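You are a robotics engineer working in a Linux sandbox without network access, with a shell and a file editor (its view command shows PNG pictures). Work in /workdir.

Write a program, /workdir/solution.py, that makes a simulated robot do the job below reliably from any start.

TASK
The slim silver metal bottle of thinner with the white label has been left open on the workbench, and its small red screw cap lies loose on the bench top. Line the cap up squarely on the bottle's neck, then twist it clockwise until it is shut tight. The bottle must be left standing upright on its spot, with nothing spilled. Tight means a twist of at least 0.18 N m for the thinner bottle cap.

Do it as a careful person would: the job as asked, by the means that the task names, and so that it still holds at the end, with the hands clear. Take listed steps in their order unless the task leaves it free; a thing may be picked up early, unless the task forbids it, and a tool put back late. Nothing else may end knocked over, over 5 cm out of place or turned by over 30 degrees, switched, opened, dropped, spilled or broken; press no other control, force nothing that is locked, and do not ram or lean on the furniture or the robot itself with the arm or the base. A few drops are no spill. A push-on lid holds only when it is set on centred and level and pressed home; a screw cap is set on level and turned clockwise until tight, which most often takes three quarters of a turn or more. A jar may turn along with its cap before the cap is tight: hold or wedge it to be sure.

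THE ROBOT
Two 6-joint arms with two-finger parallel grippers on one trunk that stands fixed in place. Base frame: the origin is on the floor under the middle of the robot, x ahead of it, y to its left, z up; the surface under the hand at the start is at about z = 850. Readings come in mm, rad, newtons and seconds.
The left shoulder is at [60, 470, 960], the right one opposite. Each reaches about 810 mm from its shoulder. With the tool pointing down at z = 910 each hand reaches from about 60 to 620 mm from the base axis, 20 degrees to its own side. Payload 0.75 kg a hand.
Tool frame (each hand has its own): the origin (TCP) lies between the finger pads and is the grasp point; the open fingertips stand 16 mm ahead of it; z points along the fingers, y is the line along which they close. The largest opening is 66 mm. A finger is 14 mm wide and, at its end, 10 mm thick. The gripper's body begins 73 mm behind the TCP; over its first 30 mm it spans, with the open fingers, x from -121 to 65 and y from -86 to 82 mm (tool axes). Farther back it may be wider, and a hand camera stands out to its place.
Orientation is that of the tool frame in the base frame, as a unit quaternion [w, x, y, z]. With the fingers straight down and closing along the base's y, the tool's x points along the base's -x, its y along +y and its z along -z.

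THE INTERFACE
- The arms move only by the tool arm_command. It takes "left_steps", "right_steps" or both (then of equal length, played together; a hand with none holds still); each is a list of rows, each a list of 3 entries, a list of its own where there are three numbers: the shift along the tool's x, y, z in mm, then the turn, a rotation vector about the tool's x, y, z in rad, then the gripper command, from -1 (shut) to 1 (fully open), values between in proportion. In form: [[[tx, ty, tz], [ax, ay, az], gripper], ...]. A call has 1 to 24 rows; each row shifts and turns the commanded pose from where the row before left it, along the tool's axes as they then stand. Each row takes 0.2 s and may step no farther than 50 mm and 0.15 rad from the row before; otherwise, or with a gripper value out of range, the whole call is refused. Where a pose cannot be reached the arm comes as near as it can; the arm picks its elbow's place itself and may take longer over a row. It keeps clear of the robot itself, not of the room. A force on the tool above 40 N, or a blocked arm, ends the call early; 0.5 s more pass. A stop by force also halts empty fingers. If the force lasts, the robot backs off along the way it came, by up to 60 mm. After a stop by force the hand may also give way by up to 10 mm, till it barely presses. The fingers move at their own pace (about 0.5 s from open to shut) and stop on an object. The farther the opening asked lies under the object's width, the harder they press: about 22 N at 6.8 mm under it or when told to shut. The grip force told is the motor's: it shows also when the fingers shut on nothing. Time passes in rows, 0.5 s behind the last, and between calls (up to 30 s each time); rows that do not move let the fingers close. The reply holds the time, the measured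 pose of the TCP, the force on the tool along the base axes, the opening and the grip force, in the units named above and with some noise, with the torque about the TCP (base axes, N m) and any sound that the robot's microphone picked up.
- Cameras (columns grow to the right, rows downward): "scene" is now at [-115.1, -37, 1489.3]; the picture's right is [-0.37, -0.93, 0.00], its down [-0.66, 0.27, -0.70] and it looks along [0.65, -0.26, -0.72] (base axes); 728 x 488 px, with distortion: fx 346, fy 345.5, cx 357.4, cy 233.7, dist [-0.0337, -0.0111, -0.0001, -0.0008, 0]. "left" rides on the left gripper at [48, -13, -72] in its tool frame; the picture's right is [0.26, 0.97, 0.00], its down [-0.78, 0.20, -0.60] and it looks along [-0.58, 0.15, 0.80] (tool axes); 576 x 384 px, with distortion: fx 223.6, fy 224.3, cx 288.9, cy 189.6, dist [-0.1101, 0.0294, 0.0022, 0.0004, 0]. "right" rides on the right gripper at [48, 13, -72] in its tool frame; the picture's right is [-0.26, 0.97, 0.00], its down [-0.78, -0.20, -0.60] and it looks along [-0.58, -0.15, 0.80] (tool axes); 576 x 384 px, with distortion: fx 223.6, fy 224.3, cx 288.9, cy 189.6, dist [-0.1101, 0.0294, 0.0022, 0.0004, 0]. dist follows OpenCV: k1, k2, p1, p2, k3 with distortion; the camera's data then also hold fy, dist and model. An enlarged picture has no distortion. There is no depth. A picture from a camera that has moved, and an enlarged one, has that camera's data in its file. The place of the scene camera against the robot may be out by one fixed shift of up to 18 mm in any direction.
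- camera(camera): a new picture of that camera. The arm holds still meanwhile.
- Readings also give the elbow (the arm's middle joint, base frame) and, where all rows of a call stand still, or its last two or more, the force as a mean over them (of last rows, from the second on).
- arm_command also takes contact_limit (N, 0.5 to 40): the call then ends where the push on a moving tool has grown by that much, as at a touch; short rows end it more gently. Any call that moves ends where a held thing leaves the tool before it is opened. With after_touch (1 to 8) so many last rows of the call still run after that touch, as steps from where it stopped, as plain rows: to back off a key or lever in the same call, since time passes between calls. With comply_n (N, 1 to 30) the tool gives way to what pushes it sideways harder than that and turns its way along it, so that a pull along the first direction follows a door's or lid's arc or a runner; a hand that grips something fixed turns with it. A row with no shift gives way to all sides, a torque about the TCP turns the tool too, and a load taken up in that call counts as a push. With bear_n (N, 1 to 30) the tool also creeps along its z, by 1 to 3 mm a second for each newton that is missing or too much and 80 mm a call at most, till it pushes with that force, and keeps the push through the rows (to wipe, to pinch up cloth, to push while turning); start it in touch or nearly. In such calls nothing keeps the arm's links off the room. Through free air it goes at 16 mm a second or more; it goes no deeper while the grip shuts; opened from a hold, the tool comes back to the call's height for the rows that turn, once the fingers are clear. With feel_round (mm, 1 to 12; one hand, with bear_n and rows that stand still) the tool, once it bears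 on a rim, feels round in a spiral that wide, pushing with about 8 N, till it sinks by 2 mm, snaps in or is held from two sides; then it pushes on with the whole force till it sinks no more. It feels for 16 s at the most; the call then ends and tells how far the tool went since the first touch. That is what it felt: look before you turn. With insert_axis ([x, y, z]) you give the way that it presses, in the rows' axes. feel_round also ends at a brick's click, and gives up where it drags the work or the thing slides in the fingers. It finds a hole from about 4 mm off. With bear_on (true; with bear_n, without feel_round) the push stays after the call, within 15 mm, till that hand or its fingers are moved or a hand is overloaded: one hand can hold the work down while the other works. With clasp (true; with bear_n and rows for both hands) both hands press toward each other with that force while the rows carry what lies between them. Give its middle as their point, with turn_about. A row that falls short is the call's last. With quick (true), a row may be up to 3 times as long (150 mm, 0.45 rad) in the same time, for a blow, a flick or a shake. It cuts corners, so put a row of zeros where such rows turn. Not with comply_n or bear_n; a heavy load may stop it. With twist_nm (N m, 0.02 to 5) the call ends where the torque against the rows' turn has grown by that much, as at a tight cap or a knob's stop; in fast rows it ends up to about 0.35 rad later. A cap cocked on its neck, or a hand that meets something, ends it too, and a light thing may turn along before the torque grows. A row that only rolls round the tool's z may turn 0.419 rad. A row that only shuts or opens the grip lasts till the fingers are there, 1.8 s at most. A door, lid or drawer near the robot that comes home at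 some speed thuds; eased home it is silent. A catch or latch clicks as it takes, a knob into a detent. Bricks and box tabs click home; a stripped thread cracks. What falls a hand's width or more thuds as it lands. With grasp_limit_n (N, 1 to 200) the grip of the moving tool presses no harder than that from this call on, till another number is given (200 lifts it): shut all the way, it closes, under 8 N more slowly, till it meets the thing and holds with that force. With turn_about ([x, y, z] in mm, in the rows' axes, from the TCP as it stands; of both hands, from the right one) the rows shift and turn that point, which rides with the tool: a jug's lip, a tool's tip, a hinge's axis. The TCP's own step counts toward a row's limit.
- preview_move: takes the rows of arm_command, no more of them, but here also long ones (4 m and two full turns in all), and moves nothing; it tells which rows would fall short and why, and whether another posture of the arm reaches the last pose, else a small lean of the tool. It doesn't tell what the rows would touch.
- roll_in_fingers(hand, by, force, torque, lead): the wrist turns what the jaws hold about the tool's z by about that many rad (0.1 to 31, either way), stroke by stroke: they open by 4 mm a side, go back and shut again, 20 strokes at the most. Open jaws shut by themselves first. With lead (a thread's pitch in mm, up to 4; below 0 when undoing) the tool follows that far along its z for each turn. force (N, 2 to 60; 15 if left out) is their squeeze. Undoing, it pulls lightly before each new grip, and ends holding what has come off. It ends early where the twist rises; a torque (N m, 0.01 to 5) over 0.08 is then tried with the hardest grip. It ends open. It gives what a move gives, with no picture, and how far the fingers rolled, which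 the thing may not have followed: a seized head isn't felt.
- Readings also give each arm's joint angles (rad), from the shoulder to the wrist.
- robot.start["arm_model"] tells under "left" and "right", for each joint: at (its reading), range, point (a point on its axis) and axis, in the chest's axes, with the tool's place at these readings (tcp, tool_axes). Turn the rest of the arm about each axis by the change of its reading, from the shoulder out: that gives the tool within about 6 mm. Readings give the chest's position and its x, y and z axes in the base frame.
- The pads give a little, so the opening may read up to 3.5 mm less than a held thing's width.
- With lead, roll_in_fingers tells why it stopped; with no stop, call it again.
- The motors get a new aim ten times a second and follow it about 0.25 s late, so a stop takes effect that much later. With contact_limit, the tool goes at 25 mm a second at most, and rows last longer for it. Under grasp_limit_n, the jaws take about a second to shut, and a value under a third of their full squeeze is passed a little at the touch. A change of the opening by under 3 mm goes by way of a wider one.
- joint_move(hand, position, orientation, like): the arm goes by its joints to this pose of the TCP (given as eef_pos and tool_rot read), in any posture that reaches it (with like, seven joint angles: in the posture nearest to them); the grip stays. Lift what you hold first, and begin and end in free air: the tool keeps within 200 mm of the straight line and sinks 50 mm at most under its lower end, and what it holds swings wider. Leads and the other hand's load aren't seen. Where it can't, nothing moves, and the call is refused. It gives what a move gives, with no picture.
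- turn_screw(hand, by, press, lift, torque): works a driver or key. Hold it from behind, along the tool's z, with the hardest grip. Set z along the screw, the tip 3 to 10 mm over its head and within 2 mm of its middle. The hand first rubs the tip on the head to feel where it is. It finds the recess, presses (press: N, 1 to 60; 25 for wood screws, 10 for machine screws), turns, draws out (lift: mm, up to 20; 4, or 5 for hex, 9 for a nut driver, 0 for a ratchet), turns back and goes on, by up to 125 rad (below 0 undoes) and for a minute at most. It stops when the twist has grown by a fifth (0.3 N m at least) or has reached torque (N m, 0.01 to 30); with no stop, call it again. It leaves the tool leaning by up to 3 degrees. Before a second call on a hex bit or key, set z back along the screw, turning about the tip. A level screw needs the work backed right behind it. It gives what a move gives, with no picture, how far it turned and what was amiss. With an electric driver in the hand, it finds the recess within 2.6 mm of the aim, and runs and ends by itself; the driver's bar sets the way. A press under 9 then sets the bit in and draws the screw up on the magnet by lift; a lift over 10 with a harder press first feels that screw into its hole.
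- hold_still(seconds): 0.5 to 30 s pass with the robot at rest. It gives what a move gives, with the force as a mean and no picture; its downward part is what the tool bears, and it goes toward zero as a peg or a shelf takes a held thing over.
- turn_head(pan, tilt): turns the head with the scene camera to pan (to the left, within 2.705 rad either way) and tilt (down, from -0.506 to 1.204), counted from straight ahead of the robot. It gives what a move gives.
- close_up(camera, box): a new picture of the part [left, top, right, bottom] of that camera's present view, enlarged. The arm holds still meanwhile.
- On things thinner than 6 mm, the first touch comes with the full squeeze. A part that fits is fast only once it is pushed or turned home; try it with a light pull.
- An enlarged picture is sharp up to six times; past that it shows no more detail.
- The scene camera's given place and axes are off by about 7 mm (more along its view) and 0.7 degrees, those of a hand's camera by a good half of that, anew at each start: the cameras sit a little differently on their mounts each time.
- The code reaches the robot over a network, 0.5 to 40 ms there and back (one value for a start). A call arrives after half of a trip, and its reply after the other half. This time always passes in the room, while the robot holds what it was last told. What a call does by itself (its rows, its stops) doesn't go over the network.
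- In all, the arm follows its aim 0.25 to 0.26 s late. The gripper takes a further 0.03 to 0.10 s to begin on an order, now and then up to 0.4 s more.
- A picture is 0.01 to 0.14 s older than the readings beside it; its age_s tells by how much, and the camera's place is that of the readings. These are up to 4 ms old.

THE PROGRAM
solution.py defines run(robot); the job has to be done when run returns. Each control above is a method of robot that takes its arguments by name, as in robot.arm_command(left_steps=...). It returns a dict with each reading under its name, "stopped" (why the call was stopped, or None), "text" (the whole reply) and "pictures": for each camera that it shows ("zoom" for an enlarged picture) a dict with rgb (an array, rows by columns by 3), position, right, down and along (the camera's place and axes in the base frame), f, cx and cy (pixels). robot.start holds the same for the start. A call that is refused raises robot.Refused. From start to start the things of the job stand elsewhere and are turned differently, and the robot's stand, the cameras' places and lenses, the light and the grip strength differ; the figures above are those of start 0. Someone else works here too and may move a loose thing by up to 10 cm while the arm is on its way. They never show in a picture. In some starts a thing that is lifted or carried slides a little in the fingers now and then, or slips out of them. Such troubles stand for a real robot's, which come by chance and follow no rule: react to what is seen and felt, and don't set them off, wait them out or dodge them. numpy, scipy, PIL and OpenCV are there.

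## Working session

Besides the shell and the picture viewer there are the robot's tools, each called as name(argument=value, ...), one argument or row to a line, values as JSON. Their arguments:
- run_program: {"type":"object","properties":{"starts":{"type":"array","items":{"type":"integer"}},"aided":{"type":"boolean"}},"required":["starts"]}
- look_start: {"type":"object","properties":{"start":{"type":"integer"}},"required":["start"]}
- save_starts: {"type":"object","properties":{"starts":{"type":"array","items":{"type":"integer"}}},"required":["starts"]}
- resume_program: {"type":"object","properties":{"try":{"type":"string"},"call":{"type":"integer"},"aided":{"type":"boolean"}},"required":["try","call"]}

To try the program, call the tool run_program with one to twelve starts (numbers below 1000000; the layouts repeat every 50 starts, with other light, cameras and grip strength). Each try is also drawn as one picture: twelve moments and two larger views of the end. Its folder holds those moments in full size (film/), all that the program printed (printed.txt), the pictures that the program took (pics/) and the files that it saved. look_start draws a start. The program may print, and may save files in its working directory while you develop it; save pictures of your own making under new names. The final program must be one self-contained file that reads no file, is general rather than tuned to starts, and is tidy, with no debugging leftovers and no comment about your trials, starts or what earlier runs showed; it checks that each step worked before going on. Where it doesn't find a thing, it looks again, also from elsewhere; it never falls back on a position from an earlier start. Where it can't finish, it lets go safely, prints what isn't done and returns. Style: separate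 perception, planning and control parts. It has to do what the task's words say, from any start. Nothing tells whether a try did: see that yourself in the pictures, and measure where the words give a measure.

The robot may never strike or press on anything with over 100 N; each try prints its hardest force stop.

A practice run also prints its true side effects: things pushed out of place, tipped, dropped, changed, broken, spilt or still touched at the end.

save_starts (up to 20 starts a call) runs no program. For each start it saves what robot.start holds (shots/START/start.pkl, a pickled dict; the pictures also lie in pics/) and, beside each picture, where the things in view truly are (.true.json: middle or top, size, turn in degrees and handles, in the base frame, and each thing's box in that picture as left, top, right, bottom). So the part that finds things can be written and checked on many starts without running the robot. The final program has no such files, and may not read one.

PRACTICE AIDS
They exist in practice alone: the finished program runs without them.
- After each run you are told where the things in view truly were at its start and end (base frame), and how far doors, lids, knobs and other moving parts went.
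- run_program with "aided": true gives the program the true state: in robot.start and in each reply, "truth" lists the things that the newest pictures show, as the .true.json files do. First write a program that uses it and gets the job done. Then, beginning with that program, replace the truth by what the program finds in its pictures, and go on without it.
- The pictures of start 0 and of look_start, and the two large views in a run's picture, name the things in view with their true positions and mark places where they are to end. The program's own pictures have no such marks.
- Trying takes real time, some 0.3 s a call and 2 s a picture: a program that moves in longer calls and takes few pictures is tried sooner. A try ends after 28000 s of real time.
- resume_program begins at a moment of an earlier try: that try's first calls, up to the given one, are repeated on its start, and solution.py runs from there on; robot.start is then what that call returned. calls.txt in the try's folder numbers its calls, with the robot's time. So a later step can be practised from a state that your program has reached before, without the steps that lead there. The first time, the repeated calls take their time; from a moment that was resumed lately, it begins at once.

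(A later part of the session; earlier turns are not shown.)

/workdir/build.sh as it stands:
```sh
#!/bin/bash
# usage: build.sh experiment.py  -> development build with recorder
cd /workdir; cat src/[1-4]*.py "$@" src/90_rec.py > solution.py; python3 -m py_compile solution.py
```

```bash
cd /workdir; cat src/33_find.py src/37_plan.py src/40_control.py
```

```text
def in_work_area(points):
    return ((points[..., :2] > WORK_AREA[0]) & (points[..., :2] < WORK_AREA[1])).all(-1)


def redness(view):
    """How much redder than most of the picture each pixel is."""
    red, green, blue = cv2.GaussianBlur(view.rgb.astype(np.float32), (0, 0), 0.8).transpose(2, 0, 1)
    share = (red - np.maximum(green, blue)) / (red + green + 30)
    return share - np.median(share)


def is_red(view, points):
    return np.mean(sample(redness(view), view.project(points)) > 0.1) > 0.6


def find_cap(view, shape=LYING_CAP, rests_at=BENCH_Z):
    """The pose of the cap, which rests level at about that height, or None."""
    _, _, stats, middles = cv2.connectedComponentsWithStats(((redness(view) > 0.12) * view.free).astype(np.uint8))
    face = np.vstack([circle(radius, 0, 2.0)[0] for radius in (5, 11)])
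    fits = []
    for area, middle in zip(stats[1:, cv2.CC_STAT_AREA], middles[1:]):
        top = view.on_plane(middle, rests_at + 0.75 * CAP_HEIGHT) + 0.25 * CAP_HEIGHT * UP
        radius = view.focal[0] * shape.radius / ((top - view.pose.p) @ view.pose.R[:, 2])
        if in_work_area(top) and 0.25 < area / (np.pi * radius ** 2) < 2.5:
            fit = search(view, shape, Guess(upright(top), 5.0, 0.02))
            if fit.support > 0.45 and is_red(view, fit.pose.apply(face)):
                fits.append(fit)
    return max(fits, key=lambda fit: fit.support).pose if fits else None


def find_bottle(view, shape):
    """The pose of the bottle that stands on the bench, or None."""
    cell, peaks = 60.0, []
    moves = np.array([[x, y, 0, 0, 0, 0] for x in np.arange(-30.0, 30, 3) for y in np.arange(-30.0, 30, 3)])
    for x in np.arange(*WORK_AREA[:, 0], cell):
        for y in np.arange(*WORK_AREA[:, 1], cell):
            template = Template(view, shape, upright([x + cell / 2, y + cell / 2, BENCH_Z + BOTTLE_HEIGHT]))
            (move,), (score,) = template.best(moves, 2.0, 1)
            peaks.append((score, template.moved(move)))
    peaks.sort(key=lambda peak: -peak[0])
    fit = best_of(search(view, shape, Guess(pose, 4.0, 0.015)) for _, pose in peaks[:3])
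    middle = view.on_plane(view.project(fit.pose.apply([0, 0, -BOTTLE_HEIGHT / 2])), BENCH_Z + BOTTLE_HEIGHT / 2)
    return upright(middle + UP * BOTTLE_HEIGHT / 2) if fit.support > 0.38 else None


def track(view, shape, guess, hints=(), least=0.4):
    """The pose of a thing that should be near the guess, or None if the picture does not show it there."""
    fit = search(view, shape, guess, hints)
    return fit.pose if fit.support >= least else None


GRIP_BELOW_MOUTH = 64.0
START_ROLL, END_ROLL = 2.7, -2.75
THREAD_LEAD = 0.6
CLEARANCE = 35.0

# The ways to take the cap from the bench, best first: the wrist's roll and the hand's lean about the closing line.
CAP_GRIPS = [(START_ROLL, 0.0), (2.2, 0.0), (1.7, 0.0), (START_ROLL, 0.12), (START_ROLL, 0.25),
             (0.0, -0.3), (0.0, -0.45), (0.0, -0.6)]
HAND_BODY = np.array([[x, y, z] for x in (-121, 65) for y in (-86, 86) for z in (-73, -160)], float)
HAND_CORNERS = np.vstack([HAND_BODY, finger_hull(FULL_OPENING, -1), finger_hull(FULL_OPENING, 1)])


def waist(bottle):
    """The point of the bottle's axis at which it is held."""
    return bottle.apply([0, 0, -GRIP_BELOW_MOUTH])


def bottle_grip(chain, bottle, back=0.0, lift=0.0):
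    """The tool's pose for a grip from the side, drawn back and lifted by so much."""
    up = bottle.R[:, 2]
    ahead = unit(np.cross(up, np.cross(waist(bottle) - chain.shoulder, up)))
    axes = np.stack([-up, np.cross(up, ahead), ahead], 1) @ rot([0, 0.1, 0])
    return Pose(waist(bottle) + up * lift + ahead * (5 - back), axes)


def standoff(chain, bottle):
    """How far the hand can draw back from the bottle."""
    return next((back for back in range(110, 55, -10) if chain.reaches(bottle_grip(chain, bottle, back, 20))), 55)


def carried(chain, thing, place):
    """A thing's pose once the arm has swung it level to a place."""
    turn = rot(UP * (chain.heading(place) - chain.heading(thing.p)))
    return Pose([*place[:2], thing.p[2]], turn @ thing.R)


def hand_down(chain, thing, roll):
    """The tool's axes when it points down a thing's axis with this roll of the wrist."""
    return swing(UP, thing.R[:, 2]) @ rot(UP * (roll + chain.heading(thing.p))) @ DOWNWARD


def cap_grip(chain, cap, grip, height):
    """The tool's pose with its fingertips so high above the cap's lower edge."""
    roll, lean = grip
    axes = hand_down(chain, cap, roll) @ rot([0, lean, 0])
    return Pose(cap.apply([0, 0, height - CAP_HEIGHT + 7 * abs(np.sin(lean))]) - axes @ [1, 0, TIP_Z], axes)


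def cap_over(chain, base, held, roll, height, aside=0.0):
    """The tool's pose that holds the cap squarely so high above a base, and so far away from the hand's camera."""
    axes = hand_down(chain, base, roll)
    axes = swing(axes @ held.R[:, 2], base.R[:, 2]) @ axes
    return Pose(base.apply([0, 0, CAP_HEIGHT + height]) - axes @ (held.p + [aside, 0, 0]), axes)


def within_reach(chain, pose):
    """The pose, drawn toward the shoulder as far as needed."""
    inward = unit((chain.shoulder - pose.p) * [1, 1, 0])
    return next((near for near in (pose.shifted(inward * by) for by in range(0, 200, 8)) if chain.reaches(near)), pose)


def is_square(held, depth, tilt):
    """Whether the cap sits deep enough and straight enough in the fingers."""
    return held.p[2] < depth and abs(held.p[0]) < 5 and angle(held.R[:, 2], -UP) < tilt


def gap(a, b):
    """The distance between two convex bodies, seen from above. It is negative where they overlap."""
    phi = np.linspace(0, 2 * np.pi, 72, endpoint=False)
    ways = np.stack([np.cos(phi), np.sin(phi)])
    return float(((a[:, :2] @ ways).min(0) - (b[:, :2] @ ways).max(0)).max())


def choose_cap_grip(left, right, cap, bottle, clearance):
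    """The best way to take the cap that keeps clear of the bottle and the hand that holds it, or None."""
    holder = bottle_grip(right, bottle)
    obstacles = [bottle.apply(circle(BOTTLE.radius, -GRIP_BELOW_MOUTH, 8.0)[0]), holder.apply(HAND_CORNERS)]
    poses = {grip: cap_grip(left, cap, grip, 20) for grip in CAP_GRIPS}
    reachable = [grip for grip in CAP_GRIPS if left.reaches(poses[grip])]
    for grip in reachable:
        hand = poses[grip].apply(HAND_CORNERS)
        swept = np.vstack([hand, hand + [0, 150, 0]])
        if grip[1] == reachable[0][1] and min(gap(swept, obstacle) for obstacle in obstacles) >= clearance:
            return grip
    return None


def place_aside(left, right, cap, bottle):
    """The nearest place for the bottle that leaves room to take the cap, or None."""
    for by in range(20, 400, 20):
        moved = carried(right, bottle, bottle.p - [0, by, 0])
        if right.reaches(bottle_grip(right, moved)) and choose_cap_grip(left, right, cap, moved, CLEARANCE + 25):
            return moved.p
    return None


def meeting_place(chain, spot, cap):
    """A place near the bottle's and the cap's own, where this arm reaches the neck from above."""
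    ahead = min((spot[0] + cap[0]) / 2, 380.0) - chain.shoulder[0]
    return chain.shoulder + [ahead, -np.sqrt(475.0 ** 2 - ahead ** 2), 0]


class Failure(Exception):
    """A step that did not work."""


class Rig:
    """The robot with its latest readings."""

    def __init__(self, robot):
        self.robot, self.state = robot, dict(robot.start)
        self.left, self.right = Arm(self, "left"), Arm(self, "right")

    def call(self, name, **arguments):
        try:
            reply = getattr(self.robot, name)(**arguments)
        except self.robot.Refused as refusal:
            raise Failure(f"{name} was refused: {refusal}") from refusal
        self.state.update(reply)
        return reply

    def view(self, camera):
        return View(self.call("camera", camera=camera)["pictures"][camera])

    def close_up(self, camera, box):
        return View(self.call("close_up", camera=camera, box=box)["pictures"]["zoom"])


class Arm:
    """One arm. Its joints sag and stick, so every command leads the wanted angles."""

    FRICTION = np.array([1.5, 15.0, 6.0, 1.0, 2.0, 2.0]) * 1e-3
    SMALLEST = np.array([1.0, 2.5, 2.0, 2.0, 2.0, 3.0]) * 1e-3

    def __init__(self, rig, side):
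        self.rig, self.side = rig, side
        self.chain = Chain(rig.state, side)
        self.aim, self.grip = self.pose, 1.0
        self.sag, self.friction = np.array([0, -4e-3, -2e-3, 0, 0, 0]), self.FRICTION.copy()

    def reading(self, name):
        return np.array(self.rig.state[f"{self.side}_{name}"], float)

    @property
    def pose(self):
        w, x, y, z = self.reading("tool_rot")
        return Pose(self.reading("eef_pos"), Rotation.from_quat([x, y, z, w]).as_matrix())

    @property
    def opening(self):
        return float(self.reading("gripper_width"))

    @property
    def roll(self):
        return float(self.reading("joint angles")[-1])

    def joints(self):
        return self.chain.inverse(self.pose, self.reading("joint angles")[Chain.JOINTS])

    def holds(self, width):
        """Whether the fingers are shut on a thing that wide."""
        return self.grip < 0 and width - 5 < self.opening < width + 3

    def play(self, poses):
        """Command these poses, one a row."""
        for first in range(0, len(poses), 24):
            batch = poses[first:first + 24]
            steps = [before.inverse() @ pose for before, pose in zip([self.aim] + batch, batch)]
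            rows = [[step.p.round(4).tolist(), rotvec(step.R).round(6).tolist(), self.grip] for step in steps]
            reply = self.rig.call("arm_command", **{f"{self.side}_steps": rows})
            self.aim = batch[-1]
            if reply["stopped"] or "approached as far as" in reply["text"]:
                self.aim = self.pose
                raise Failure(f"the {self.side} arm fell short: {reply['stopped'] or 'out of reach'}")

    def follow(self, path, learn=True):
        """Go through these poses, one a row. In free air, learn the leads from what is left over."""
        q, poses = self.joints(), []
        for pose in path:
            wanted = self.chain.inverse(pose, q)
            way = np.sign(wanted - q) * (np.abs(wanted - q) * len(path) > self.SMALLEST)
            poses.append(self.chain.forward(wanted + self.sag + way * self.friction)[0])
            q = wanted
        self.play(poses)
        if learn:
            left_over = np.clip(q - self.joints(), -0.02, 0.02)
            self.sag += 0.45 * left_over * np.maximum(np.abs(way), self.FRICTION < 3e-3)
            self.friction = np.clip(self.friction + 0.3 * way * left_over, 0.5 * self.FRICTION, 1.5 * self.FRICTION)

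    def move(self, target, step=25.0, learn=True):
        """Go along a straight line, with rows of at most step mm."""
        begin = self.pose
        count = int(max(1, np.ceil(np.linalg.norm(target.p - begin.p) / step),
                        np.ceil(np.linalg.norm(rotvec(begin.R.T @ target.R)) / 0.1)))
        self.follow([begin.toward(target, k / count) for k in range(1, count + 1)], learn)

    def is_at(self, target, within):
        """Whether the readings lie within the given bounds, along the target's axes."""
        miss = target.inverse() @ self.pose
        return bool((np.abs(miss.p) <= within).all() and np.linalg.norm(rotvec(miss.R)) <= 0.012 * np.max(within))

    def settle(self, target, within, step=15.0):
        """Go to the target and correct till the readings are within the given bounds."""
        for _ in range(12):
            if self.is_at(target, within):
                return
            self.move(target, step)
        if not self.is_at(target, 3 * np.asarray(within)):
            raise Failure(f"the {self.side} arm does not settle")

    def lower(self, target):
        """Go down to the target, and past it if need be, till what the hand holds rests on something."""
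        for depth in range(-4, 30, 4):
            before, goal = self.pose.p[2], target.shifted(-UP * depth)
            self.move(goal, step=4.0, learn=False)
            if self.pose.p[2] - goal.p[2] > 5 and before - self.pose.p[2] < 1.5:
                break
        self.relax()

    def roll_to(self, roll):
        """Turn the last joint alone."""
        begin, by = self.pose, roll - self.roll
        turns = np.linspace(0, by, int(abs(by) / 0.11) + 2)[1:]
        self.follow([Pose(begin.p, begin.R @ rot(-UP * turn)) for turn in turns])

    def relax(self):
        """Take the lead out of the joints, so that they rest where they are."""
        self.follow([self.pose], learn=False)

    def swing_to(self, target):
        """A long move by the joints, in free air."""
        x, y, z, w = Rotation.from_matrix(target.R).as_quat()
        reply = self.rig.call("joint_move", hand=self.side, position=target.p.tolist(), orientation=[w, x, y, z],
                              like=np.insert(self.chain.posture(target), 2, 0.0).tolist())
        self.aim = self.pose if reply["stopped"] else target
        if reply["stopped"]:
            raise Failure(f"the {self.side} arm fell short: {reply['stopped']}")

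    def open(self):
        self.grip = 1.0
        self.play([self.aim] * 2)

    def shut(self):
        self.relax()
        self.grip = -1.0
        self.play([self.aim] * 2)


class Eye:
    """A hand's camera, whose place on the hand is measured against the open fingertips."""

    def __init__(self, arm):
        self.arm = arm
        self.correction, self.support = upright(np.zeros(3)), 0.0

    def calibrate(self):
        view, tool = self.arm.rig.view(self.arm.side), self.arm.pose
        fit = search(view, finger_edges(self.arm.opening), Guess(tool, 4.5, 0.005))
        if fit.support > self.support:
            self.correction, self.support = view.pose.inverse() @ tool @ fit.pose.inverse() @ view.pose, fit.support

    def look(self):
        return self._corrected(self.arm.rig.view(self.arm.side))

    def look_closely(self, point, radius):
        box = self.look().box_around(point, radius)
        return self._corrected(self.arm.rig.close_up(self.arm.side, box))

    def _corrected(self, view):
        view.pose = view.pose @ self.correction
        for side in (-1, 1):
            view.block(self.arm.pose.apply(finger_hull(self.arm.opening, side)))
        return view
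```

```bash
cd /workdir; cat src/45_hands.py
```

```text
class BottleHand:
    """The hand that holds the bottle from the side. Its poses are as this arm's readings have them."""

    LIFT = 18.0

    def __init__(self, arm):
        self.arm, self.chain, self.eye = arm, arm.chain, Eye(arm)
        self.shape, self.bottle, self.held, self.spot = BOTTLE, None, None, None

    def holds(self):
        return self.arm.holds(2 * BOTTLE.radius)

    def behind(self):
        """How far the hand still is behind its grip on the bottle."""
        return -(bottle_grip(self.chain, self.bottle).inverse() @ self.arm.pose).p[2]

    def see(self, pose, shift, turn=0.015, hints=()):
        bottle = track(self.eye.look(), self.shape, Guess(pose, shift, turn), hints, least=0.42)
        if bottle is None:
            raise Failure("the bottle is not where it was expected")
        self.bottle = bottle

    def sees_cap_on_neck(self):
        return is_red(self.eye.look(), self.bottle.apply(circle(8.0, 0.0, 2.0)[0]))

    def hover(self, bottle):
        self.arm.swing_to(bottle_grip(self.chain, bottle, standoff(self.chain, bottle), 120))
        self.bottle = bottle

    def take(self):
        """Come down behind the bottle, looking on the way, and grip it."""
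        for lift, shift, turn in ((50, (16.0, 16.0, 6.0), 0.04), (25, (9.0, 9.0, 5.0), 0.03), (5, 5.0, 0.02)):
            self.arm.settle(bottle_grip(self.chain, self.bottle, standoff(self.chain, self.bottle), lift), 3.5)
            self.see(self.bottle, shift, turn)
        self.spot = self.bottle.p if self.spot is None else self.spot
        self.grip()

    def grip(self):
        """Slide the open fingers round the bottle, looking on the way, and shut them."""
        if self.holds():
            return
        for back in [back for back in (70, 40, 22) if back < self.behind()] + [0]:
            self.arm.settle(bottle_grip(self.chain, self.bottle, back), (2.5, 0.8, 3.0), step=12.0)
            self.see(self.bottle, 3.0)
        self.arm.shut()
        if not self.holds():
            raise Failure("the fingers did not close on the bottle")
        self.see(self.bottle, 2.5)
        self.held = self.arm.pose.inverse() @ self.bottle

    def carry(self, place, within):
        """Stand the bottle at a place."""
        for _ in range(8):
            if flat_distance(self.bottle.p, place) <= within:
                return
            self.grip()
            standing = self.bottle
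            try:
                self.travel(standing, place)
                reached = place
            except Failure as failure:
                print(f"Setting the bottle down: {failure}.")
                reached = (self.arm.pose @ self.held).p
            self.set_down(carried(self.chain, standing, reached))
        raise Failure("the bottle could not be carried")

    def travel(self, standing, place):
        """Carry the bottle just over the bench, and watch that it stays put in the fingers."""
        foot, count = [0, 0, -BOTTLE_HEIGHT], int(flat_distance(standing.p, place) / 70) + 2
        for point in np.linspace(standing.p, [*place[:2], standing.p[2]], count):
            self.arm.move(carried(self.chain, standing, point).shifted(UP * self.LIFT) @ self.held.inverse(), step=10.0)
            expected = self.arm.pose @ self.held
            sunk = [expected.shifted(UP * part * (standing.p[2] - expected.p[2])) for part in (0.5, 1.0)]
            self.see(expected, (3.0, 3.0, 10.0), 0.03, sunk)
            if np.linalg.norm(self.bottle.apply(foot) - expected.apply(foot)) > 9:
                self.held = self.arm.pose.inverse() @ self.bottle
                raise Failure("it has slid in the fingers")

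    def set_down(self, bottle):
        if self.holds():
            self.arm.lower(bottle @ self.held.inverse())
        self.arm.open()
        self.see(bottle, (4.0, 4.0, 2.5))

    def withdraw(self):
        """Open the fingers, draw them back and rise."""
        self.arm.open()
        if self.bottle is not None:
            back = unit(self.arm.pose.R[:, 2] * [-1, -1, 0]) * (standoff(self.chain, self.bottle) - self.behind())
            if back @ self.arm.pose.R[:, 2] < 0:
                self.arm.move(self.arm.pose.shifted(back + 15 * UP), step=8.0)
            self.arm.move(self.arm.pose.shifted(UP * (waist(self.bottle)[2] + 120 - self.arm.pose.p[2])))


class CapHand:
    """The hand that holds the cap from above. Its poses are as this arm's readings have them."""

    SAFE_Z = BENCH_Z + 200.0
    TIGHT = 0.26
    # Where the cap is held for each look at the neck (height, aside, within), and how well the neck is known by then.
    NECK_LOOKS = [(50, 45, 5.0, 16.0, 0.04), (28, 25, 2.0, 4.0, 0.02), (15, 25, 1.5, 2.0, 0.02)]

    def __init__(self, arm):
        self.arm, self.chain, self.eye = arm, arm.chain, Eye(arm)
        self.held, self.bench, self.neck, self.at_neck = None, None, None, False

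    def holds(self):
        return self.arm.holds(2 * LYING_CAP.radius)

    def rise(self):
        pose = self.arm.pose
        if pose.p[2] < self.SAFE_Z:
            self.arm.move(pose.shifted(20 * UP), step=10.0)
            self.arm.move(within_reach(self.chain, pose.shifted(UP * (self.SAFE_Z + 5 - pose.p[2]))))

    def go(self, target, roll):
        """A move over the top of the things on the bench."""
        self.rise()
        self.arm.roll_to(roll)
        self.arm.settle(target, 5.0, step=30.0)

    def park(self, place):
        self.at_neck = False
        self.arm.open()
        self.go(Pose(place, hand_down(self.chain, upright(place), 0.0)), 0.0)

    def spot_cap(self, guess, roll, shape):
        """Look down at where the cap should be."""
        self.go(within_reach(self.chain, cap_grip(self.chain, guess, (roll, 0.25 * -np.cos(roll)),
                                                  max(self.SAFE_Z - guess.p[2], 60))), roll)
        cap = find_cap(self.eye.look(), shape, guess.p[2] - CAP_HEIGHT)
        if cap is None or flat_distance(cap.p, guess.p) > 50:
            raise Failure("the cap is not where it was expected")
        return cap

    def pick(self, cap, grip, shape):
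        """Come down over the cap, looking on the way, and shut the fingers on it. Returns where it lay."""
        for height, within, shift in ((45, 3.0, 8.0), (20, 1.5, 3.0), (7, (0.8, 0.8, 1.5), 2.0)):
            self.arm.settle(within_reach(self.chain, cap_grip(self.chain, cap, grip, height)), within)
            cap = track(self.eye.look_closely(cap.p, 25 + 2 * shift), shape, Guess(cap, shift, 0.04), least=0.55)
            if cap is None:
                raise Failure("the cap is not where it was expected")
        self.arm.settle(cap_grip(self.chain, cap, grip, 1.0), (0.8, 0.8, 1.3), step=4.0)
        self.held = self.arm.pose.inverse() @ cap
        self.arm.shut()
        if not self.holds():
            raise Failure("the fingers did not close on the cap")
        return cap

    def pick_up(self, cap, grip):
        self.bench = self.pick(cap, grip, LYING_CAP) @ upright(-CAP_HEIGHT * UP)
        self.arm.move(within_reach(self.chain, self.arm.pose.shifted(30 * UP)), step=8.0)
        self.see_held()

    def see_held(self, view=None):
        guess = self.arm.pose @ self.held
        view = view or self.eye.look_closely(guess.apply([0, 0, -8]), 35)
        cap = track(view, LIFTED_CAP, Guess(guess, 3.0, 0.04), least=0.55) if self.holds() else None
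        if cap is None:
            raise Failure("the cap has slipped from the fingers")
        self.held = self.arm.pose.inverse() @ cap
        return cap

    def wait_at(self, place):
        """Hold the cap just over the bench at a place, and take it anew there if it sits badly in the fingers."""
        for depth, tilt in ((9.0, 0.08), (10.0, 0.1), (12.0, 0.14)):
            bench = carried(self.chain, self.bench, place)
            target = cap_over(self.chain, bench, self.held, START_ROLL, 30)
            if self.arm.pose.p[2] > target.p[2] + 50:
                self.go(target.shifted(UP * (self.SAFE_Z - target.p[2])), START_ROLL)
            self.arm.settle(target, 5.0, step=20.0)
            self.see_held()
            if is_square(self.held, depth, tilt):
                return
            self.put_down(place)
            self.pick_up(self.arm.pose @ self.held, CAP_GRIPS[0])
        raise Failure("the cap does not sit squarely in the fingers")

    def put_down(self, place):
        self.arm.lower(cap_over(self.chain, carried(self.chain, self.bench, place), self.held, START_ROLL, 0))
        self.arm.open()

    def expected_neck(self, place):
        return carried(self.chain, self.bench, place).shifted(UP * BOTTLE_HEIGHT)

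    def seat(self, place):
        """Find the neck from beside it, line the cap up and set it on."""
        neck = self.expected_neck(place)
        self.go(cap_over(self.chain, neck, self.held, START_ROLL, 50, 45), START_ROLL)
        for height, aside, within, shift, turn in self.NECK_LOOKS:
            self.arm.settle(cap_over(self.chain, neck, self.held, START_ROLL, height, aside), within)
            view = self.eye.look_closely((self.arm.pose.p + neck.p) / 2 - 20 * UP, 45 + 2 * shift)
            view.block(self.see_held(view).apply(cap_hull()))
            neck = track(view, BOTTLE, Guess(neck, (shift, shift, min(shift, 5.0)), turn), least=0.38)
            if neck is None:
                raise Failure("the neck is not where it was expected")
        self.arm.settle(cap_over(self.chain, neck, self.held, START_ROLL, 11), (0.8, 0.8, 2.0), step=8.0)
        self.see_held()
        self.arm.settle(cap_over(self.chain, neck, self.held, START_ROLL, 9), (0.6, 0.6, 2.0))
        self.neck, self.at_neck = neck, True
        for height in (4, 0):
            self.arm.move(cap_over(self.chain, neck, self.held, START_ROLL, height), step=3.0, learn=False)

    def take_on_neck(self, place):
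        """Take a new hold of the cap that already sits on the neck."""
        guess = self.expected_neck(place).shifted(UP * CAP_HEIGHT)
        self.at_neck = True
        cap = self.pick(self.spot_cap(guess, START_ROLL, LIFTED_CAP), CAP_GRIPS[0], LIFTED_CAP)
        self.neck = cap @ upright(-(CAP_HEIGHT + 1) * UP)

    def screwed(self, roll):
        """The tool's pose on the thread at this roll of the wrist."""
        return cap_over(self.chain, self.neck, self.held, roll, THREAD_LEAD * (roll - START_ROLL))

    def twist(self):
        """Turn clockwise till the cap is tight or the wrist is at its end. Returns whether it is tight."""
        roll, torques, twists = START_ROLL, [], [0.0]
        while roll > END_ROLL:
            step = 0.04 if twists[-1] > 0.07 else 0.2
            self.arm.follow([self.screwed(roll - step / 2), self.screwed(roll - step)], learn=False)
            roll -= step
            if not self.holds():
                raise Failure("the cap has slipped from the fingers")
            torques.append(-self.arm.reading("wrist_torque") @ self.arm.pose.R[:, 2])
            twists.append(torques[-1] - np.clip(np.median(torques), 0.03, 0.12))
            if min(twists[-2:]) >= self.TIGHT or twists[-1] >= 1.6 * self.TIGHT:
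                return True
        return False

    def sits_level(self):
        cap = self.neck.inverse() @ self.see_held()
        return angle(cap.R[:, 2], UP) < 0.12 and cap.p[2] < CAP_HEIGHT + 5

    def lift_off(self):
        """Turn back and take the cap off the neck again."""
        rolls = np.linspace(self.arm.roll, START_ROLL, int((START_ROLL - self.arm.roll) / 0.11) + 2)[1:]
        self.arm.follow([self.screwed(roll) for roll in rolls], learn=False)
        self.arm.move(cap_over(self.chain, self.neck, self.held, START_ROLL, 20), step=3.0, learn=False)
        self.at_neck = False
```

```bash
cd /workdir; cat src/50_job.py src/90_rec.py; cat dev/tools.py; cat dev/exp8.py
```

```text
class Job:
    """The steps of the job. Each one starts from what it finds, so it can be tried again."""

    LEFT_PARK = np.array([260.0, 330.0, 1120.0])
    RIGHT_PARK = np.array([260.0, -370.0, 1120.0])
    LOOKOUTS = np.array([[290.0, 230.0, 1100.0], [200.0, 130.0, 1120.0], [430.0, 250.0, 1100.0]])
    HEAD_ANGLES = [(0.0, 0.85), (-0.25, 0.95), (0.25, 0.75)]
    BENCH_MIDDLE = np.array([400.0, -20.0, BENCH_Z + 40])

    def __init__(self, robot):
        self.rig = Rig(robot)
        self.holder, self.capper = BottleHand(self.rig.right), CapHand(self.rig.left)
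        self.scene_shift, self.first_seen, self.meeting = np.zeros(3), None, None
        self.failures, self.strokes, self.tight = 0, 0, False

    def do(self):
        for step in (self.prepare, self.close_bottle, self.return_bottle, self.check_result):
            self.persist(step)

    def persist(self, step):
        for self.failures in range(8):
            try:
                if self.failures:
                    self.recover()
                return step()
            except Failure as failure:
                reason = failure
                print(f"Trying again: {failure}.")
        raise reason

    def prepare(self):
        self.rig.left.move(Pose(self.LEFT_PARK, DOWNWARD))
        self.rig.right.move(Pose(self.RIGHT_PARK, DOWNWARD))
        for eye in (self.holder.eye, self.capper.eye):
            for roll in (eye.arm.roll, 1.6, -0.5):
                if eye.support < 0.85:
                    eye.arm.roll_to(roll)
                    eye.calibrate()

    def views(self, near):
        """Ever new views of the bench: by the head, then by the left hand if it is free."""
        for pan, tilt in self.HEAD_ANGLES:
            self.rig.call("turn_head", pan=pan, tilt=tilt)
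            whole = self.rig.view("scene")
            yield self.rig.close_up("scene", whole.box_around(near, 230))
            yield whole
        for place in () if self.capper.holds() else self.LOOKOUTS:
            self.capper.park(place)
            yield self.capper.eye.look()

    def survey(self, name, find):
        for view in self.views(self.BENCH_MIDDLE):
            found = find(view)
            if found is not None:
                return upright(found.p)
        raise Failure(f"the {name} is nowhere to be seen")

    def survey_bottle(self):
        return self.survey("bottle", lambda view: find_bottle(view, self.holder.shape))

    def hold_bottle(self):
        if self.holder.holds():
            return
        bottle = self.survey_bottle()
        self.holder.hover(bottle)
        if flat_distance(self.survey_bottle().p, bottle.p) > 15:
            raise Failure("the bottle has been moved")
        self.holder.take()
        self.scene_shift = (self.holder.bottle.p - bottle.p) * [1, 1, 0]
        self.first_seen = self.first_seen or bottle

    def fetch_cap(self):
        left, right = self.capper.chain, self.holder.chain
        cap = self.survey("cap", find_cap).shifted(self.scene_shift)
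        if self.meeting is None:
            self.meeting = meeting_place(left, self.holder.spot, cap.p)
        if not choose_cap_grip(left, right, cap, self.holder.bottle, CLEARANCE):
            aside = place_aside(left, right, cap, self.holder.bottle)
            if aside is None:
                raise Failure("the cap is out of reach")
            self.holder.carry(aside, 15.0)
            self.holder.grip()
        grip = choose_cap_grip(left, right, cap, self.holder.bottle, CLEARANCE)
        cap = self.capper.spot_cap(cap, grip[0] if grip else START_ROLL, LYING_CAP)
        grip = choose_cap_grip(left, right, cap, self.holder.bottle, CLEARANCE - 25)
        if not grip:
            raise Failure("there is no room to take the cap")
        self.capper.arm.roll_to(grip[0])
        self.capper.pick_up(cap, grip)

    def set_cap_on(self):
        if not self.capper.holds():
            self.fetch_cap()
        self.capper.wait_at(self.meeting + [0, 190, 0])
        self.holder.carry(self.meeting, 15.0)
        self.holder.grip()
        self.capper.wait_at(self.meeting + [0, 190, 0])
        self.capper.seat(self.holder.bottle.p)
        self.strokes = 0

    def close_bottle(self):
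        self.hold_bottle()
        if self.meeting is not None and self.holder.sees_cap_on_neck():
            self.capper.take_on_neck(self.holder.bottle.p)
        else:
            self.set_cap_on()
        tight = self.capper.twist()
        self.strokes += 1
        if not self.capper.sits_level() or (not tight and self.strokes >= 2):
            self.capper.lift_off()
            raise Failure("the cap did not take the thread")
        if not tight:
            raise Failure("the cap is not tight yet")
        self.tight, self.holder.shape = True, CLOSED_BOTTLE

    def return_bottle(self):
        self.capper.arm.relax()
        self.capper.park(self.LEFT_PARK)
        self.hold_bottle()
        self.holder.see(self.holder.arm.pose @ self.holder.held, 3.0)
        self.holder.carry(self.holder.spot, 6.0)
        self.holder.withdraw()

    def check_result(self):
        if flat_distance(self.survey_bottle().p, self.first_seen.p) > 20:
            self.return_bottle()
            raise Failure("the bottle was not on its spot")

    def recover(self):
        """Bring the hands to where a step can start anew."""
        if self.capper.at_neck or not self.capper.holds():
            self.capper.arm.relax()
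            self.capper.park(self.LEFT_PARK)
        if not self.holder.holds():
            self.holder.withdraw()

    def let_go(self):
        """Put down whatever is held and draw the hands clear, as far as that can be done."""
        def free_left():
            if self.capper.holds() and not self.capper.at_neck:
                self.capper.wait_at(self.meeting + [0, 190, 0])
                self.capper.put_down(self.meeting + [0, 190, 0])

        def free_right():
            if self.holder.holds():
                self.holder.carry(self.holder.spot, 5.0)

        for action in (free_left, lambda: self.capper.park(self.LEFT_PARK), free_right, self.holder.withdraw):
            try:
                action()
            except Failure as failure:
                print(f"While letting go: {failure}.")


def run(robot):
    job = Job(robot)
    try:
        job.do()
        print("Done: the cap is tight and the bottle stands on its spot.")
    except Failure as failure:
        job.let_go()
        print(f"Not done: {'the bottle is not back on its spot' if job.tight else 'the cap is not tight'} ({failure}).")


import pickle, traceback, sys, time, functools
np.set_printoptions(precision=1, suppress=True, linewidth=200)
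LOG = []
import builtins
TRACE = open('trace.txt', 'w')
def print(*a):
    builtins.print(*a, file=TRACE, flush=True)
    if not str(a[0]).startswith((' ', '[')): builtins.print(*a)
STACK = []
TRUTH = {}
FITS = []
def now(): 
    return next((e['reply']['t'] for e in LOG[::-1] if 't' in e['reply']), 0)
def notes(s): return ' | '.join(l for l in s['text'].split('\n') if l and not l.startswith(('t:','left_','right_','chest','head','left joints','right joints')))
class Recorder:
    def __init__(self, robot):
        self._r = robot; self.start = robot.start; self.Refused = robot.Refused
        LOG.append(dict(tag='start', name='start', args={}, reply=robot.start))
    def __getattr__(self, name):
        f = getattr(self._r, name)
        def g(**kw):
            r = dict(f(**kw))
            keep = dict(r)
            if keep.get('pictures'):
                keep['pictures'] = {k: dict(v, rgb=cv2.imencode('.png', np.asarray(v['rgb']))[1]) for k, v in keep['pictures'].items()}
            LOG.append(dict(tag='/'.join(STACK), name=name, args=kw, reply=keep))
            if name in ('arm_command', 'joint_move') and notes(r): print('     [%d] note:' % (len(LOG) - 1), notes(r)[:260])
            for t in [t for t in r.pop('truth', None) or [] if t['name'] in ('thinner bottle', 'thinner bottle cap') or ('tilt' in t and 'yaw' in t and 'centre' in t and 'rib' not in t['name'])]:
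                old = TRUTH.get(t['name'])
                if old is None or np.abs(np.subtract(old['centre'], t['centre'])).max() > 2.5 or abs(old['tilt'] - t['tilt']) > 2:
                    if old is not None or 'thinner' in t['name']: print('     [%d] truth %s %s tilt %s yaw %s' % (len(LOG) - 1, t['name'], t['centre'], t['tilt'], t['yaw']))
                    TRUTH[t['name']] = t
            return r
        return g
def traced(cls, name, loud):
    f = getattr(cls, name)
    @functools.wraps(f)
    def g(self, *a, **k):
        STACK.append(name); n = len(LOG)
        if loud: print('[%d t=%.0f] %s' % (n, now(), '/'.join(STACK)))
        try: return f(self, *a, **k)
        finally:
            STACK.pop()
            if name == 'settle' and len(LOG) - n > 6: print('     settle', self.side, len(LOG) - n, 'calls, miss', (a[0].inverse() @ self.pose).p, 'within', a[1])
            if name == 'lower': print('     lower', len(LOG) - n, 'calls, rests', (self.pose.p - a[0].p))
            if name == 'shut': print('     shut', self.side, self.opening, self.reading('grip_force'))
            if name == 'calibrate': print('     calibrate', self.arm.side, '%.2f' % self.support, self.correction.p, 1000 * rotvec(self.correction.R))
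            if name == 'see_held' and self.held: print('     held', self.held.p, np.degrees(self.held.R[:2, 2]))
            if name == 'twist':
                es = [e['reply'] for e in LOG[n:]]
                print('     twist', ' '.join('%.2f:%.2f/%.2f' % (START_ROLL - r['left_joint angles'][-1], r['left_wrist_torque'][2], -r['right_wrist_torque'][2]) for r in es))
    setattr(cls, name, g)
for cls, loud, quiet in ((Job, 'hold_bottle fetch_cap close_bottle return_bottle check_result recover let_go', 'prepare survey'),
                         (BottleHand, 'take carry set_down withdraw', 'hover travel grip see'),
                         (CapHand, 'spot_cap pick wait_at put_down seat take_on_neck twist lift_off park', 'see_held sits_level go'),
                         (Arm, '', 'settle lower shut open'), (Eye, '', 'calibrate')):
    for n in loud.split(): traced(cls, n, True)
    for n in quiet.split(): traced(cls, n, False)
NAMES = {id(v): k for k, v in list(globals().items()) if isinstance(v, Shape)}
_track, _find_cap, _find_bottle = track, find_cap, find_bottle
def support_of(view, shape, pose): return Fit(view, shape, Guess(pose, 1, 1), pose, ())
def track(view, shape, G, hints=(), least=0.4):
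    f = search(view, shape, G, hints); p = f.pose; guess = G.pose; shift = G.spread[:3]; turn = G.spread[3:]
    print('     [%d] %s sup %.2f merit %.0f p %s tilt %s d %s' % (len(LOG) - 1, NAMES[id(shape)], f.support, f.merit, p.p, np.degrees(p.R[:2, 2]), p.p - guess.p))
    LOG[-1].setdefault('fits', []).append(dict(shape=NAMES[id(shape)], cam=(view.pose.p, view.pose.R), free=cv2.imencode('.png', view.free.astype(np.uint8))[1], guess=(guess.p, guess.R), shift=shift, turn=turn, pose=(p.p, p.R), support=f.support))
    return p if f.support >= least else None
def found(f, default):
    def g(view, *a):
        p = f(view, *a); shape = a[0] if a else default
        print('     [%d] find %s' % (len(LOG) - 1, NAMES[id(shape)]), p and '%s sup %.2f' % (p.p, support_of(view, shape, p).support))
        if p: LOG[-1].setdefault('fits', []).append(dict(shape=NAMES[id(shape)], cam=(view.pose.p, view.pose.R), free=cv2.imencode('.png', view.free.astype(np.uint8))[1], pose=(p.p, p.R), support=support_of(view, shape, p).support))
        return p
    return g
find_cap, find_bottle = found(_find_cap, LYING_CAP), found(_find_bottle, None)
_run = run
def run(robot):
    t0 = time.time()
    try:
        start = dict(robot.start); start.pop('truth', None)
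        rec = Recorder(robot); rec.start = start
        _run(rec)
    except Exception:
        print('CRASH', ' | '.join(l.strip() for l in traceback.format_exc().splitlines()[-6:]))
        builtins.print(traceback.format_exc(), file=TRACE, flush=True)
    finally:
        print('calls', len(LOG), 'sim %.0f real %.0f cpu %.0f' % (now(), time.time() - t0, time.process_time()))
        pickle.dump(LOG, open('log.pkl', 'wb'))
import pickle, glob, sys, json
for f in sorted(glob.glob('/workdir/src/[1-4]*.py')): exec(compile(open(f).read(),f,'exec'))
np.set_printoptions(precision=2, suppress=True, linewidth=200)
def load(run):
    L=pickle.load(open(f'/workdir/runs/{run}/log.pkl','rb')); st={}
    for e in L:
        st=dict(st,**e['reply']); e['state']=st
    return L
def view_of(e,k=None):
    p=dict(list(e['reply']['pictures'].values())[0])
    if np.asarray(p['rgb']).ndim<3: p['rgb']=cv2.imdecode(p['rgb'],1)
    v=View(p); v.e=e; v.tag=e['tag']; v.cam=e['args'].get('camera')
    if k is not None:
        f=e['fits'][k]; v.pose=Pose(*f['cam']); v.free=cv2.imdecode(f['free'],0).astype(np.float32)
    return v
def pics(L,*tags):
    out=[]
    for e in L:
        if e['name'] in('camera','close_up') and (not tags or e['tag'] in tags):
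            v=View(list(e['reply']['pictures'].values())[0]); v.e=e; v.tag=e['tag']; v.cam=e['args']['camera']; out.append(v)
    return out
def tr(e,name):
    for t in e['state'].get('truth',[]):
        if t['name']==name: return t
def tool(e,side):
    s=e['state']; w,x,y,z=s[side+'_tool_rot']; return Pose(s[side+'_eef_pos'],Rotation.from_quat([x,y,z,w]).as_matrix())
def sheet(ims,name,cols=3,w=576,labels=None):
    h=w*2//3; o=[]
    for i,im in enumerate(ims):
        im=cv2.resize(np.ascontiguousarray(im[:,:,::-1]),(w,h),interpolation=cv2.INTER_AREA)
        if labels: cv2.putText(im,str(labels[i]),(4,16),0,0.5,(255,0,255),1,cv2.LINE_AA)
        o.append(im)
    while len(o)%cols: o.append(np.zeros_like(o[0]))
    cv2.imwrite(f'/workdir/view/{name}.jpg',np.vstack([np.hstack(o[i:i+cols]) for i in range(0,len(o),cols)]),[1,92])
def overlay(v,shape,pose,col=(0,255,0),im=None,k=2):
    if im is None: im=cv2.resize((v.rgb*(0.75+0.25*v.free[...,None])).astype(np.uint8),None,fx=k,fy=k,interpolation=cv2.INTER_CUBIC)
    P,T=shape.outline(pose.inverse().apply(v.pose.p)); px,n,l=drawn(v,pose.apply(P),T@pose.R.T); l=l*v.shows(px)
    for u in px[l>0]: cv2.circle(im,tuple(np.round(((u+.5)*k-.5)*16).astype(int)),20,col,-1,cv2.LINE_AA,4)
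    return im
def in_tool(v,T):
    v.pose=T.inverse()@v.pose; return v
I=Pose(np.zeros(3),np.eye(3))
def mount_of(start,h):
    v=in_tool(View(start['pictures'][h]),tool({'state':start},h))
    f=search(v,finger_edges(66),I,3.5,0.005)
    return f.pose.inverse()@v.pose,f.support
def leads(L,side,lo=0,hi=999):
    ch=Chain(L[0]['reply'],side); aim=tool(L[0],side); q0=None
    for i,e in enumerate(L):
        if e['name']=='joint_move' and e['args']['hand']==side:
            w,x,y,z=e['args']['orientation']; aim=Pose(e['args']['position'],Rotation.from_quat([x,y,z,w]).as_matrix())
        elif side+'_steps' in e['args']:
            for p,w,g in e['args'][side+'_steps']: aim=aim@Pose(p,rot(w))
        else: continue
        if e['reply']['stopped']: aim=tool(e,side)
        seed=np.array(e['state'][side+'_joint angles'])[Chain.JOINTS]; q=ch.inverse(tool(e,side),seed); qc=ch.inverse(aim,seed)
        if lo<=i<=hi and q0 is not None: print(i,e['tag'],'moved',np.round(1000*(q-q0)).astype(int),'lead',np.round(1000*(qc-q)).astype(int),e['state'][side+'_ft_force'])
        q0=q
def corr_of(start,h):
    v=View(start['pictures'][h]); T=tool({'state':start},h)
    f=search(v,finger_edges(start[h+'_gripper_width']),T,3.5,0.005)
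    return v.pose.inverse()@T@f.pose.inverse()@v.pose
def hand_pics(L,h,*tags):
    c=corr_of(L[0]['reply'],h); vs=[v for v in pics(L,*tags) if v.cam==h]
    for v in vs: v.pose=v.pose@c; v.tool=tool(v.e,h); v.opening=v.e['state'][h+'_gripper_width']; [v.block(v.tool.apply(finger_hull(v.opening,s))) for s in (-1,1)]
    return vs
def upright(p): return Pose(p,np.eye(3))
def fs(f): return 'sup %.2f len %d p %s tilt %s'%(f.support,f.length,f.pose.p,np.degrees(f.pose.R[:2,2]))
class Job:
    pass
for n in 'hold_bottle fetch_cap close_bottle return_bottle check_result recover let_go prepare survey'.split(): setattr(Job,n,lambda s:0)
def run(robot):
    rig=Rig(robot); hand=CapHand(rig.left); hand.eye.calibrate()
    print('range',hand.chain.limits.round(2).tolist())
    rig.call('turn_head',pan=0.7,tilt=0.8); v=rig.view('scene'); p=np.array([470,720,866.])
    rig.close_up('scene',v.box_around(p,60))
    for roll in (0.0,1.3,2.6,-1.3,-2.6):
        hand.go(cap_grip(hand.chain,upright(p),(roll,0),110),roll)
        v=hand.eye.look()
        _,_,st,mid=cv2.connectedComponentsWithStats(((redness(v)>0.12)*v.free).astype(np.uint8))
        q=min((v.on_plane(m,866) for m,a in zip(mid[1:],st[1:,4]) if a>200),key=lambda q:np.linalg.norm(q-p)); print('cap at',q); p=q
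        hand.eye.look_closely(p,35)
```

```bash
cd /workdir; ./build.sh src/50_job.py; ls runs/021_start17 runs/021_start17/film; grep -n -v "stops so far" runs/021_start17/trace.txt | sed -n '40,110p' | cut -c1-230
```

```text
runs/021_start17:
calls.txt
film
film.png
log.pkl
pics
printed.txt
solution.py
trace.txt

runs/021_start17/film:
00_0s.png
01_16s.png
02_40s.png
03_70s.png
04_92s.png
05_117s.png
06_145s.png
07_164s.png
08_184s.png
09_208s.png
10_229s.png
11_281s.png
40:     [66] truth thinner bottle [409.0, 21.0, 936.0] tilt 0 yaw -49.0
41:     [67] BOTTLE sup 0.69 merit 347 p [ 417.4    8.7 1012.9] tilt [-0.3 -1.1] d [-0.3 -0.3  0.1]
42:     [68] truth thinner bottle [392.0, 74.0, 936.0] tilt 0 yaw -45.0
43:     [69] BOTTLE sup 0.65 merit 263 p [ 400.5   62.7 1013.8] tilt [-0.7 -1.5] d [ 0.1 -0.1 -0.1]
44:     [70] truth thinner bottle [371.0, 129.0, 934.0] tilt 0 yaw -41.0
45:     [71] BOTTLE sup 0.64 merit 256 p [ 379.4  118.3 1011.8] tilt [-0.3 -1.7] d [-0.4 -0.4 -0.1]
46:[72 t=75] close_bottle/carry/set_down
47:     [72] truth thinner bottle [371.0, 130.0, 922.0] tilt 0 yaw -41.0
48:     lower 4 calls, rests [0.1 0.7 1.3]
49:     [77] BOTTLE sup 0.62 merit 251 p [380.4 119.  997.3] tilt [ 0.1 -1.6] d [ 0.4 -0.1  0.7]
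50:     [78] BOTTLE sup 0.61 merit 252 p [380.5 118.9 997.2] tilt [ 0.1 -1.6] d [ 0.1 -0.1 -0.1]
51:     shut right 58.1 33.1
52:     [81] BOTTLE sup 0.63 merit 246 p [380.4 119.  997.5] tilt [ 0.1 -1.6] d [-0.1  0.   0.3]
53:[82 t=84] close_bottle/wait_at
54:     [83] LIFTED_CAP sup 0.88 merit 253 p [380.9 306.  893.5] tilt [ 2.5 -4.4] d [-0.3 -0.5 -0.2]
55:     held [0.8 0.9 4.3] [ 1.3 -0.3]
56:[84 t=84] close_bottle/seat
57:     [84] truth thinner bottle cap [378.0, 301.0, 903.0] tilt 1 yaw -70.0
58:     [85] truth thinner bottle cap [377.0, 302.0, 1039.0] tilt 2 yaw -71.0
59:     [87] note: heard: thud | stopped in row 6 (left hand): the held thing left the tool; the commanded pose is now the measured one
60:     [87] truth thinner bottle cap [294.0, 473.0, 869.0] tilt 98 yaw -58.0
61:Trying again: the left arm fell short: stopped in row 6 (left hand): the held thing left the tool; the commanded pose is now the measured one.
62:[88 t=91] recover
63:     [88] note: stopped in row 1 (left hand): the held thing left the tool; the commanded pose is now the measured one
64:Trying again: the left arm fell short: stopped in row 1 (left hand): the held thing left the tool; the commanded pose is now the measured one.
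65:[89 t=92] recover
66:[90 t=92] recover/park
67:[94 t=102] close_bottle
68:[94 t=102] close_bottle/hold_bottle
69:[95 t=102] close_bottle/fetch_cap
70:     [97] find LYING_CAP None
71:     [97] find LYING_CAP [474.9 175.1 860.2] sup 0.48
72:[98 t=103] close_bottle/fetch_cap/carry
73:     [98] truth thinner bottle [371.0, 130.0, 926.0] tilt 1 yaw -40.0
74:     [99] BOTTLE sup 0.62 merit 244 p [ 381.1  119.5 1004. ] tilt [ 0.4 -0.9] d [-0.3 -0.3  0.3]
75:     [100] truth thinner bottle [371.0, 81.0, 937.0] tilt 0 yaw -42.0
76:     [101] BOTTLE sup 0.62 merit 245 p [ 380.5   70.  1014.7] tilt [-0.3 -1.4] d [0.1 0.1 0.2]
77:     [102] truth thinner bottle [369.0, 34.0, 940.0] tilt 0 yaw -44.0
78:     [103] BOTTLE sup 0.63 merit 272 p [ 377.8   21.8 1017.7] tilt [-0.3 -1.6] d [0.  0.3 0.3]
79:[104 t=110] close_bottle/fetch_cap/carry/set_down
80:     [104] truth thinner bottle [372.0, 31.0, 924.0] tilt 1 yaw -45.0
81:     [105] truth thinner bottle [372.0, 31.0, 920.0] tilt 1 yaw -45.0
82:     lower 5 calls, rests [ 0.7  0.3 -0.4]
83:     [110] BOTTLE sup 0.52 merit 218 p [381.4  20.7 996.6] tilt [ 0.5 -0.9] d [ 1.   1.8 -0.9]
84:     [113] BOTTLE sup 0.61 merit 365 p [380.7  20.9 996.9] tilt [-0.3 -1.2] d [-0.8  0.2  0.3]
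85:     shut right 58.5 33.0
86:     [116] BOTTLE sup 0.63 merit 333 p [381.5  20.7 997.3] tilt [-0.3 -1.3] d [ 0.8 -0.2  0.4]
87:[117 t=122] close_bottle/fetch_cap/spot_cap
88:     [120] find LYING_CAP None
89:Trying again: the cap is not where it was expected.
90:[121 t=131] recover
91:[122 t=132] recover/park
92:[126 t=142] close_bottle
93:[126 t=142] close_bottle/hold_bottle
94:[127 t=142] close_bottle/fetch_cap
95:     [129] find LYING_CAP None
96:     [129] find LYING_CAP None
97:     [132] find LYING_CAP None
98:     [132] find LYING_CAP None
99:     [135] find LYING_CAP None
100:     [135] find LYING_CAP None
101:[136 t=146] close_bottle/fetch_cap/survey/park
102:     [139] find LYING_CAP None
103:[140 t=150] close_bottle/fetch_cap/survey/park
104:     [143] find LYING_CAP None
105:[144 t=154] close_bottle/fetch_cap/survey/park
106:     [147] find LYING_CAP None
107:Trying again: the cap is nowhere to be seen.
108:[148 t=158] recover
109:[149 t=159] recover/park
110:[152 t=162] close_bottle
```

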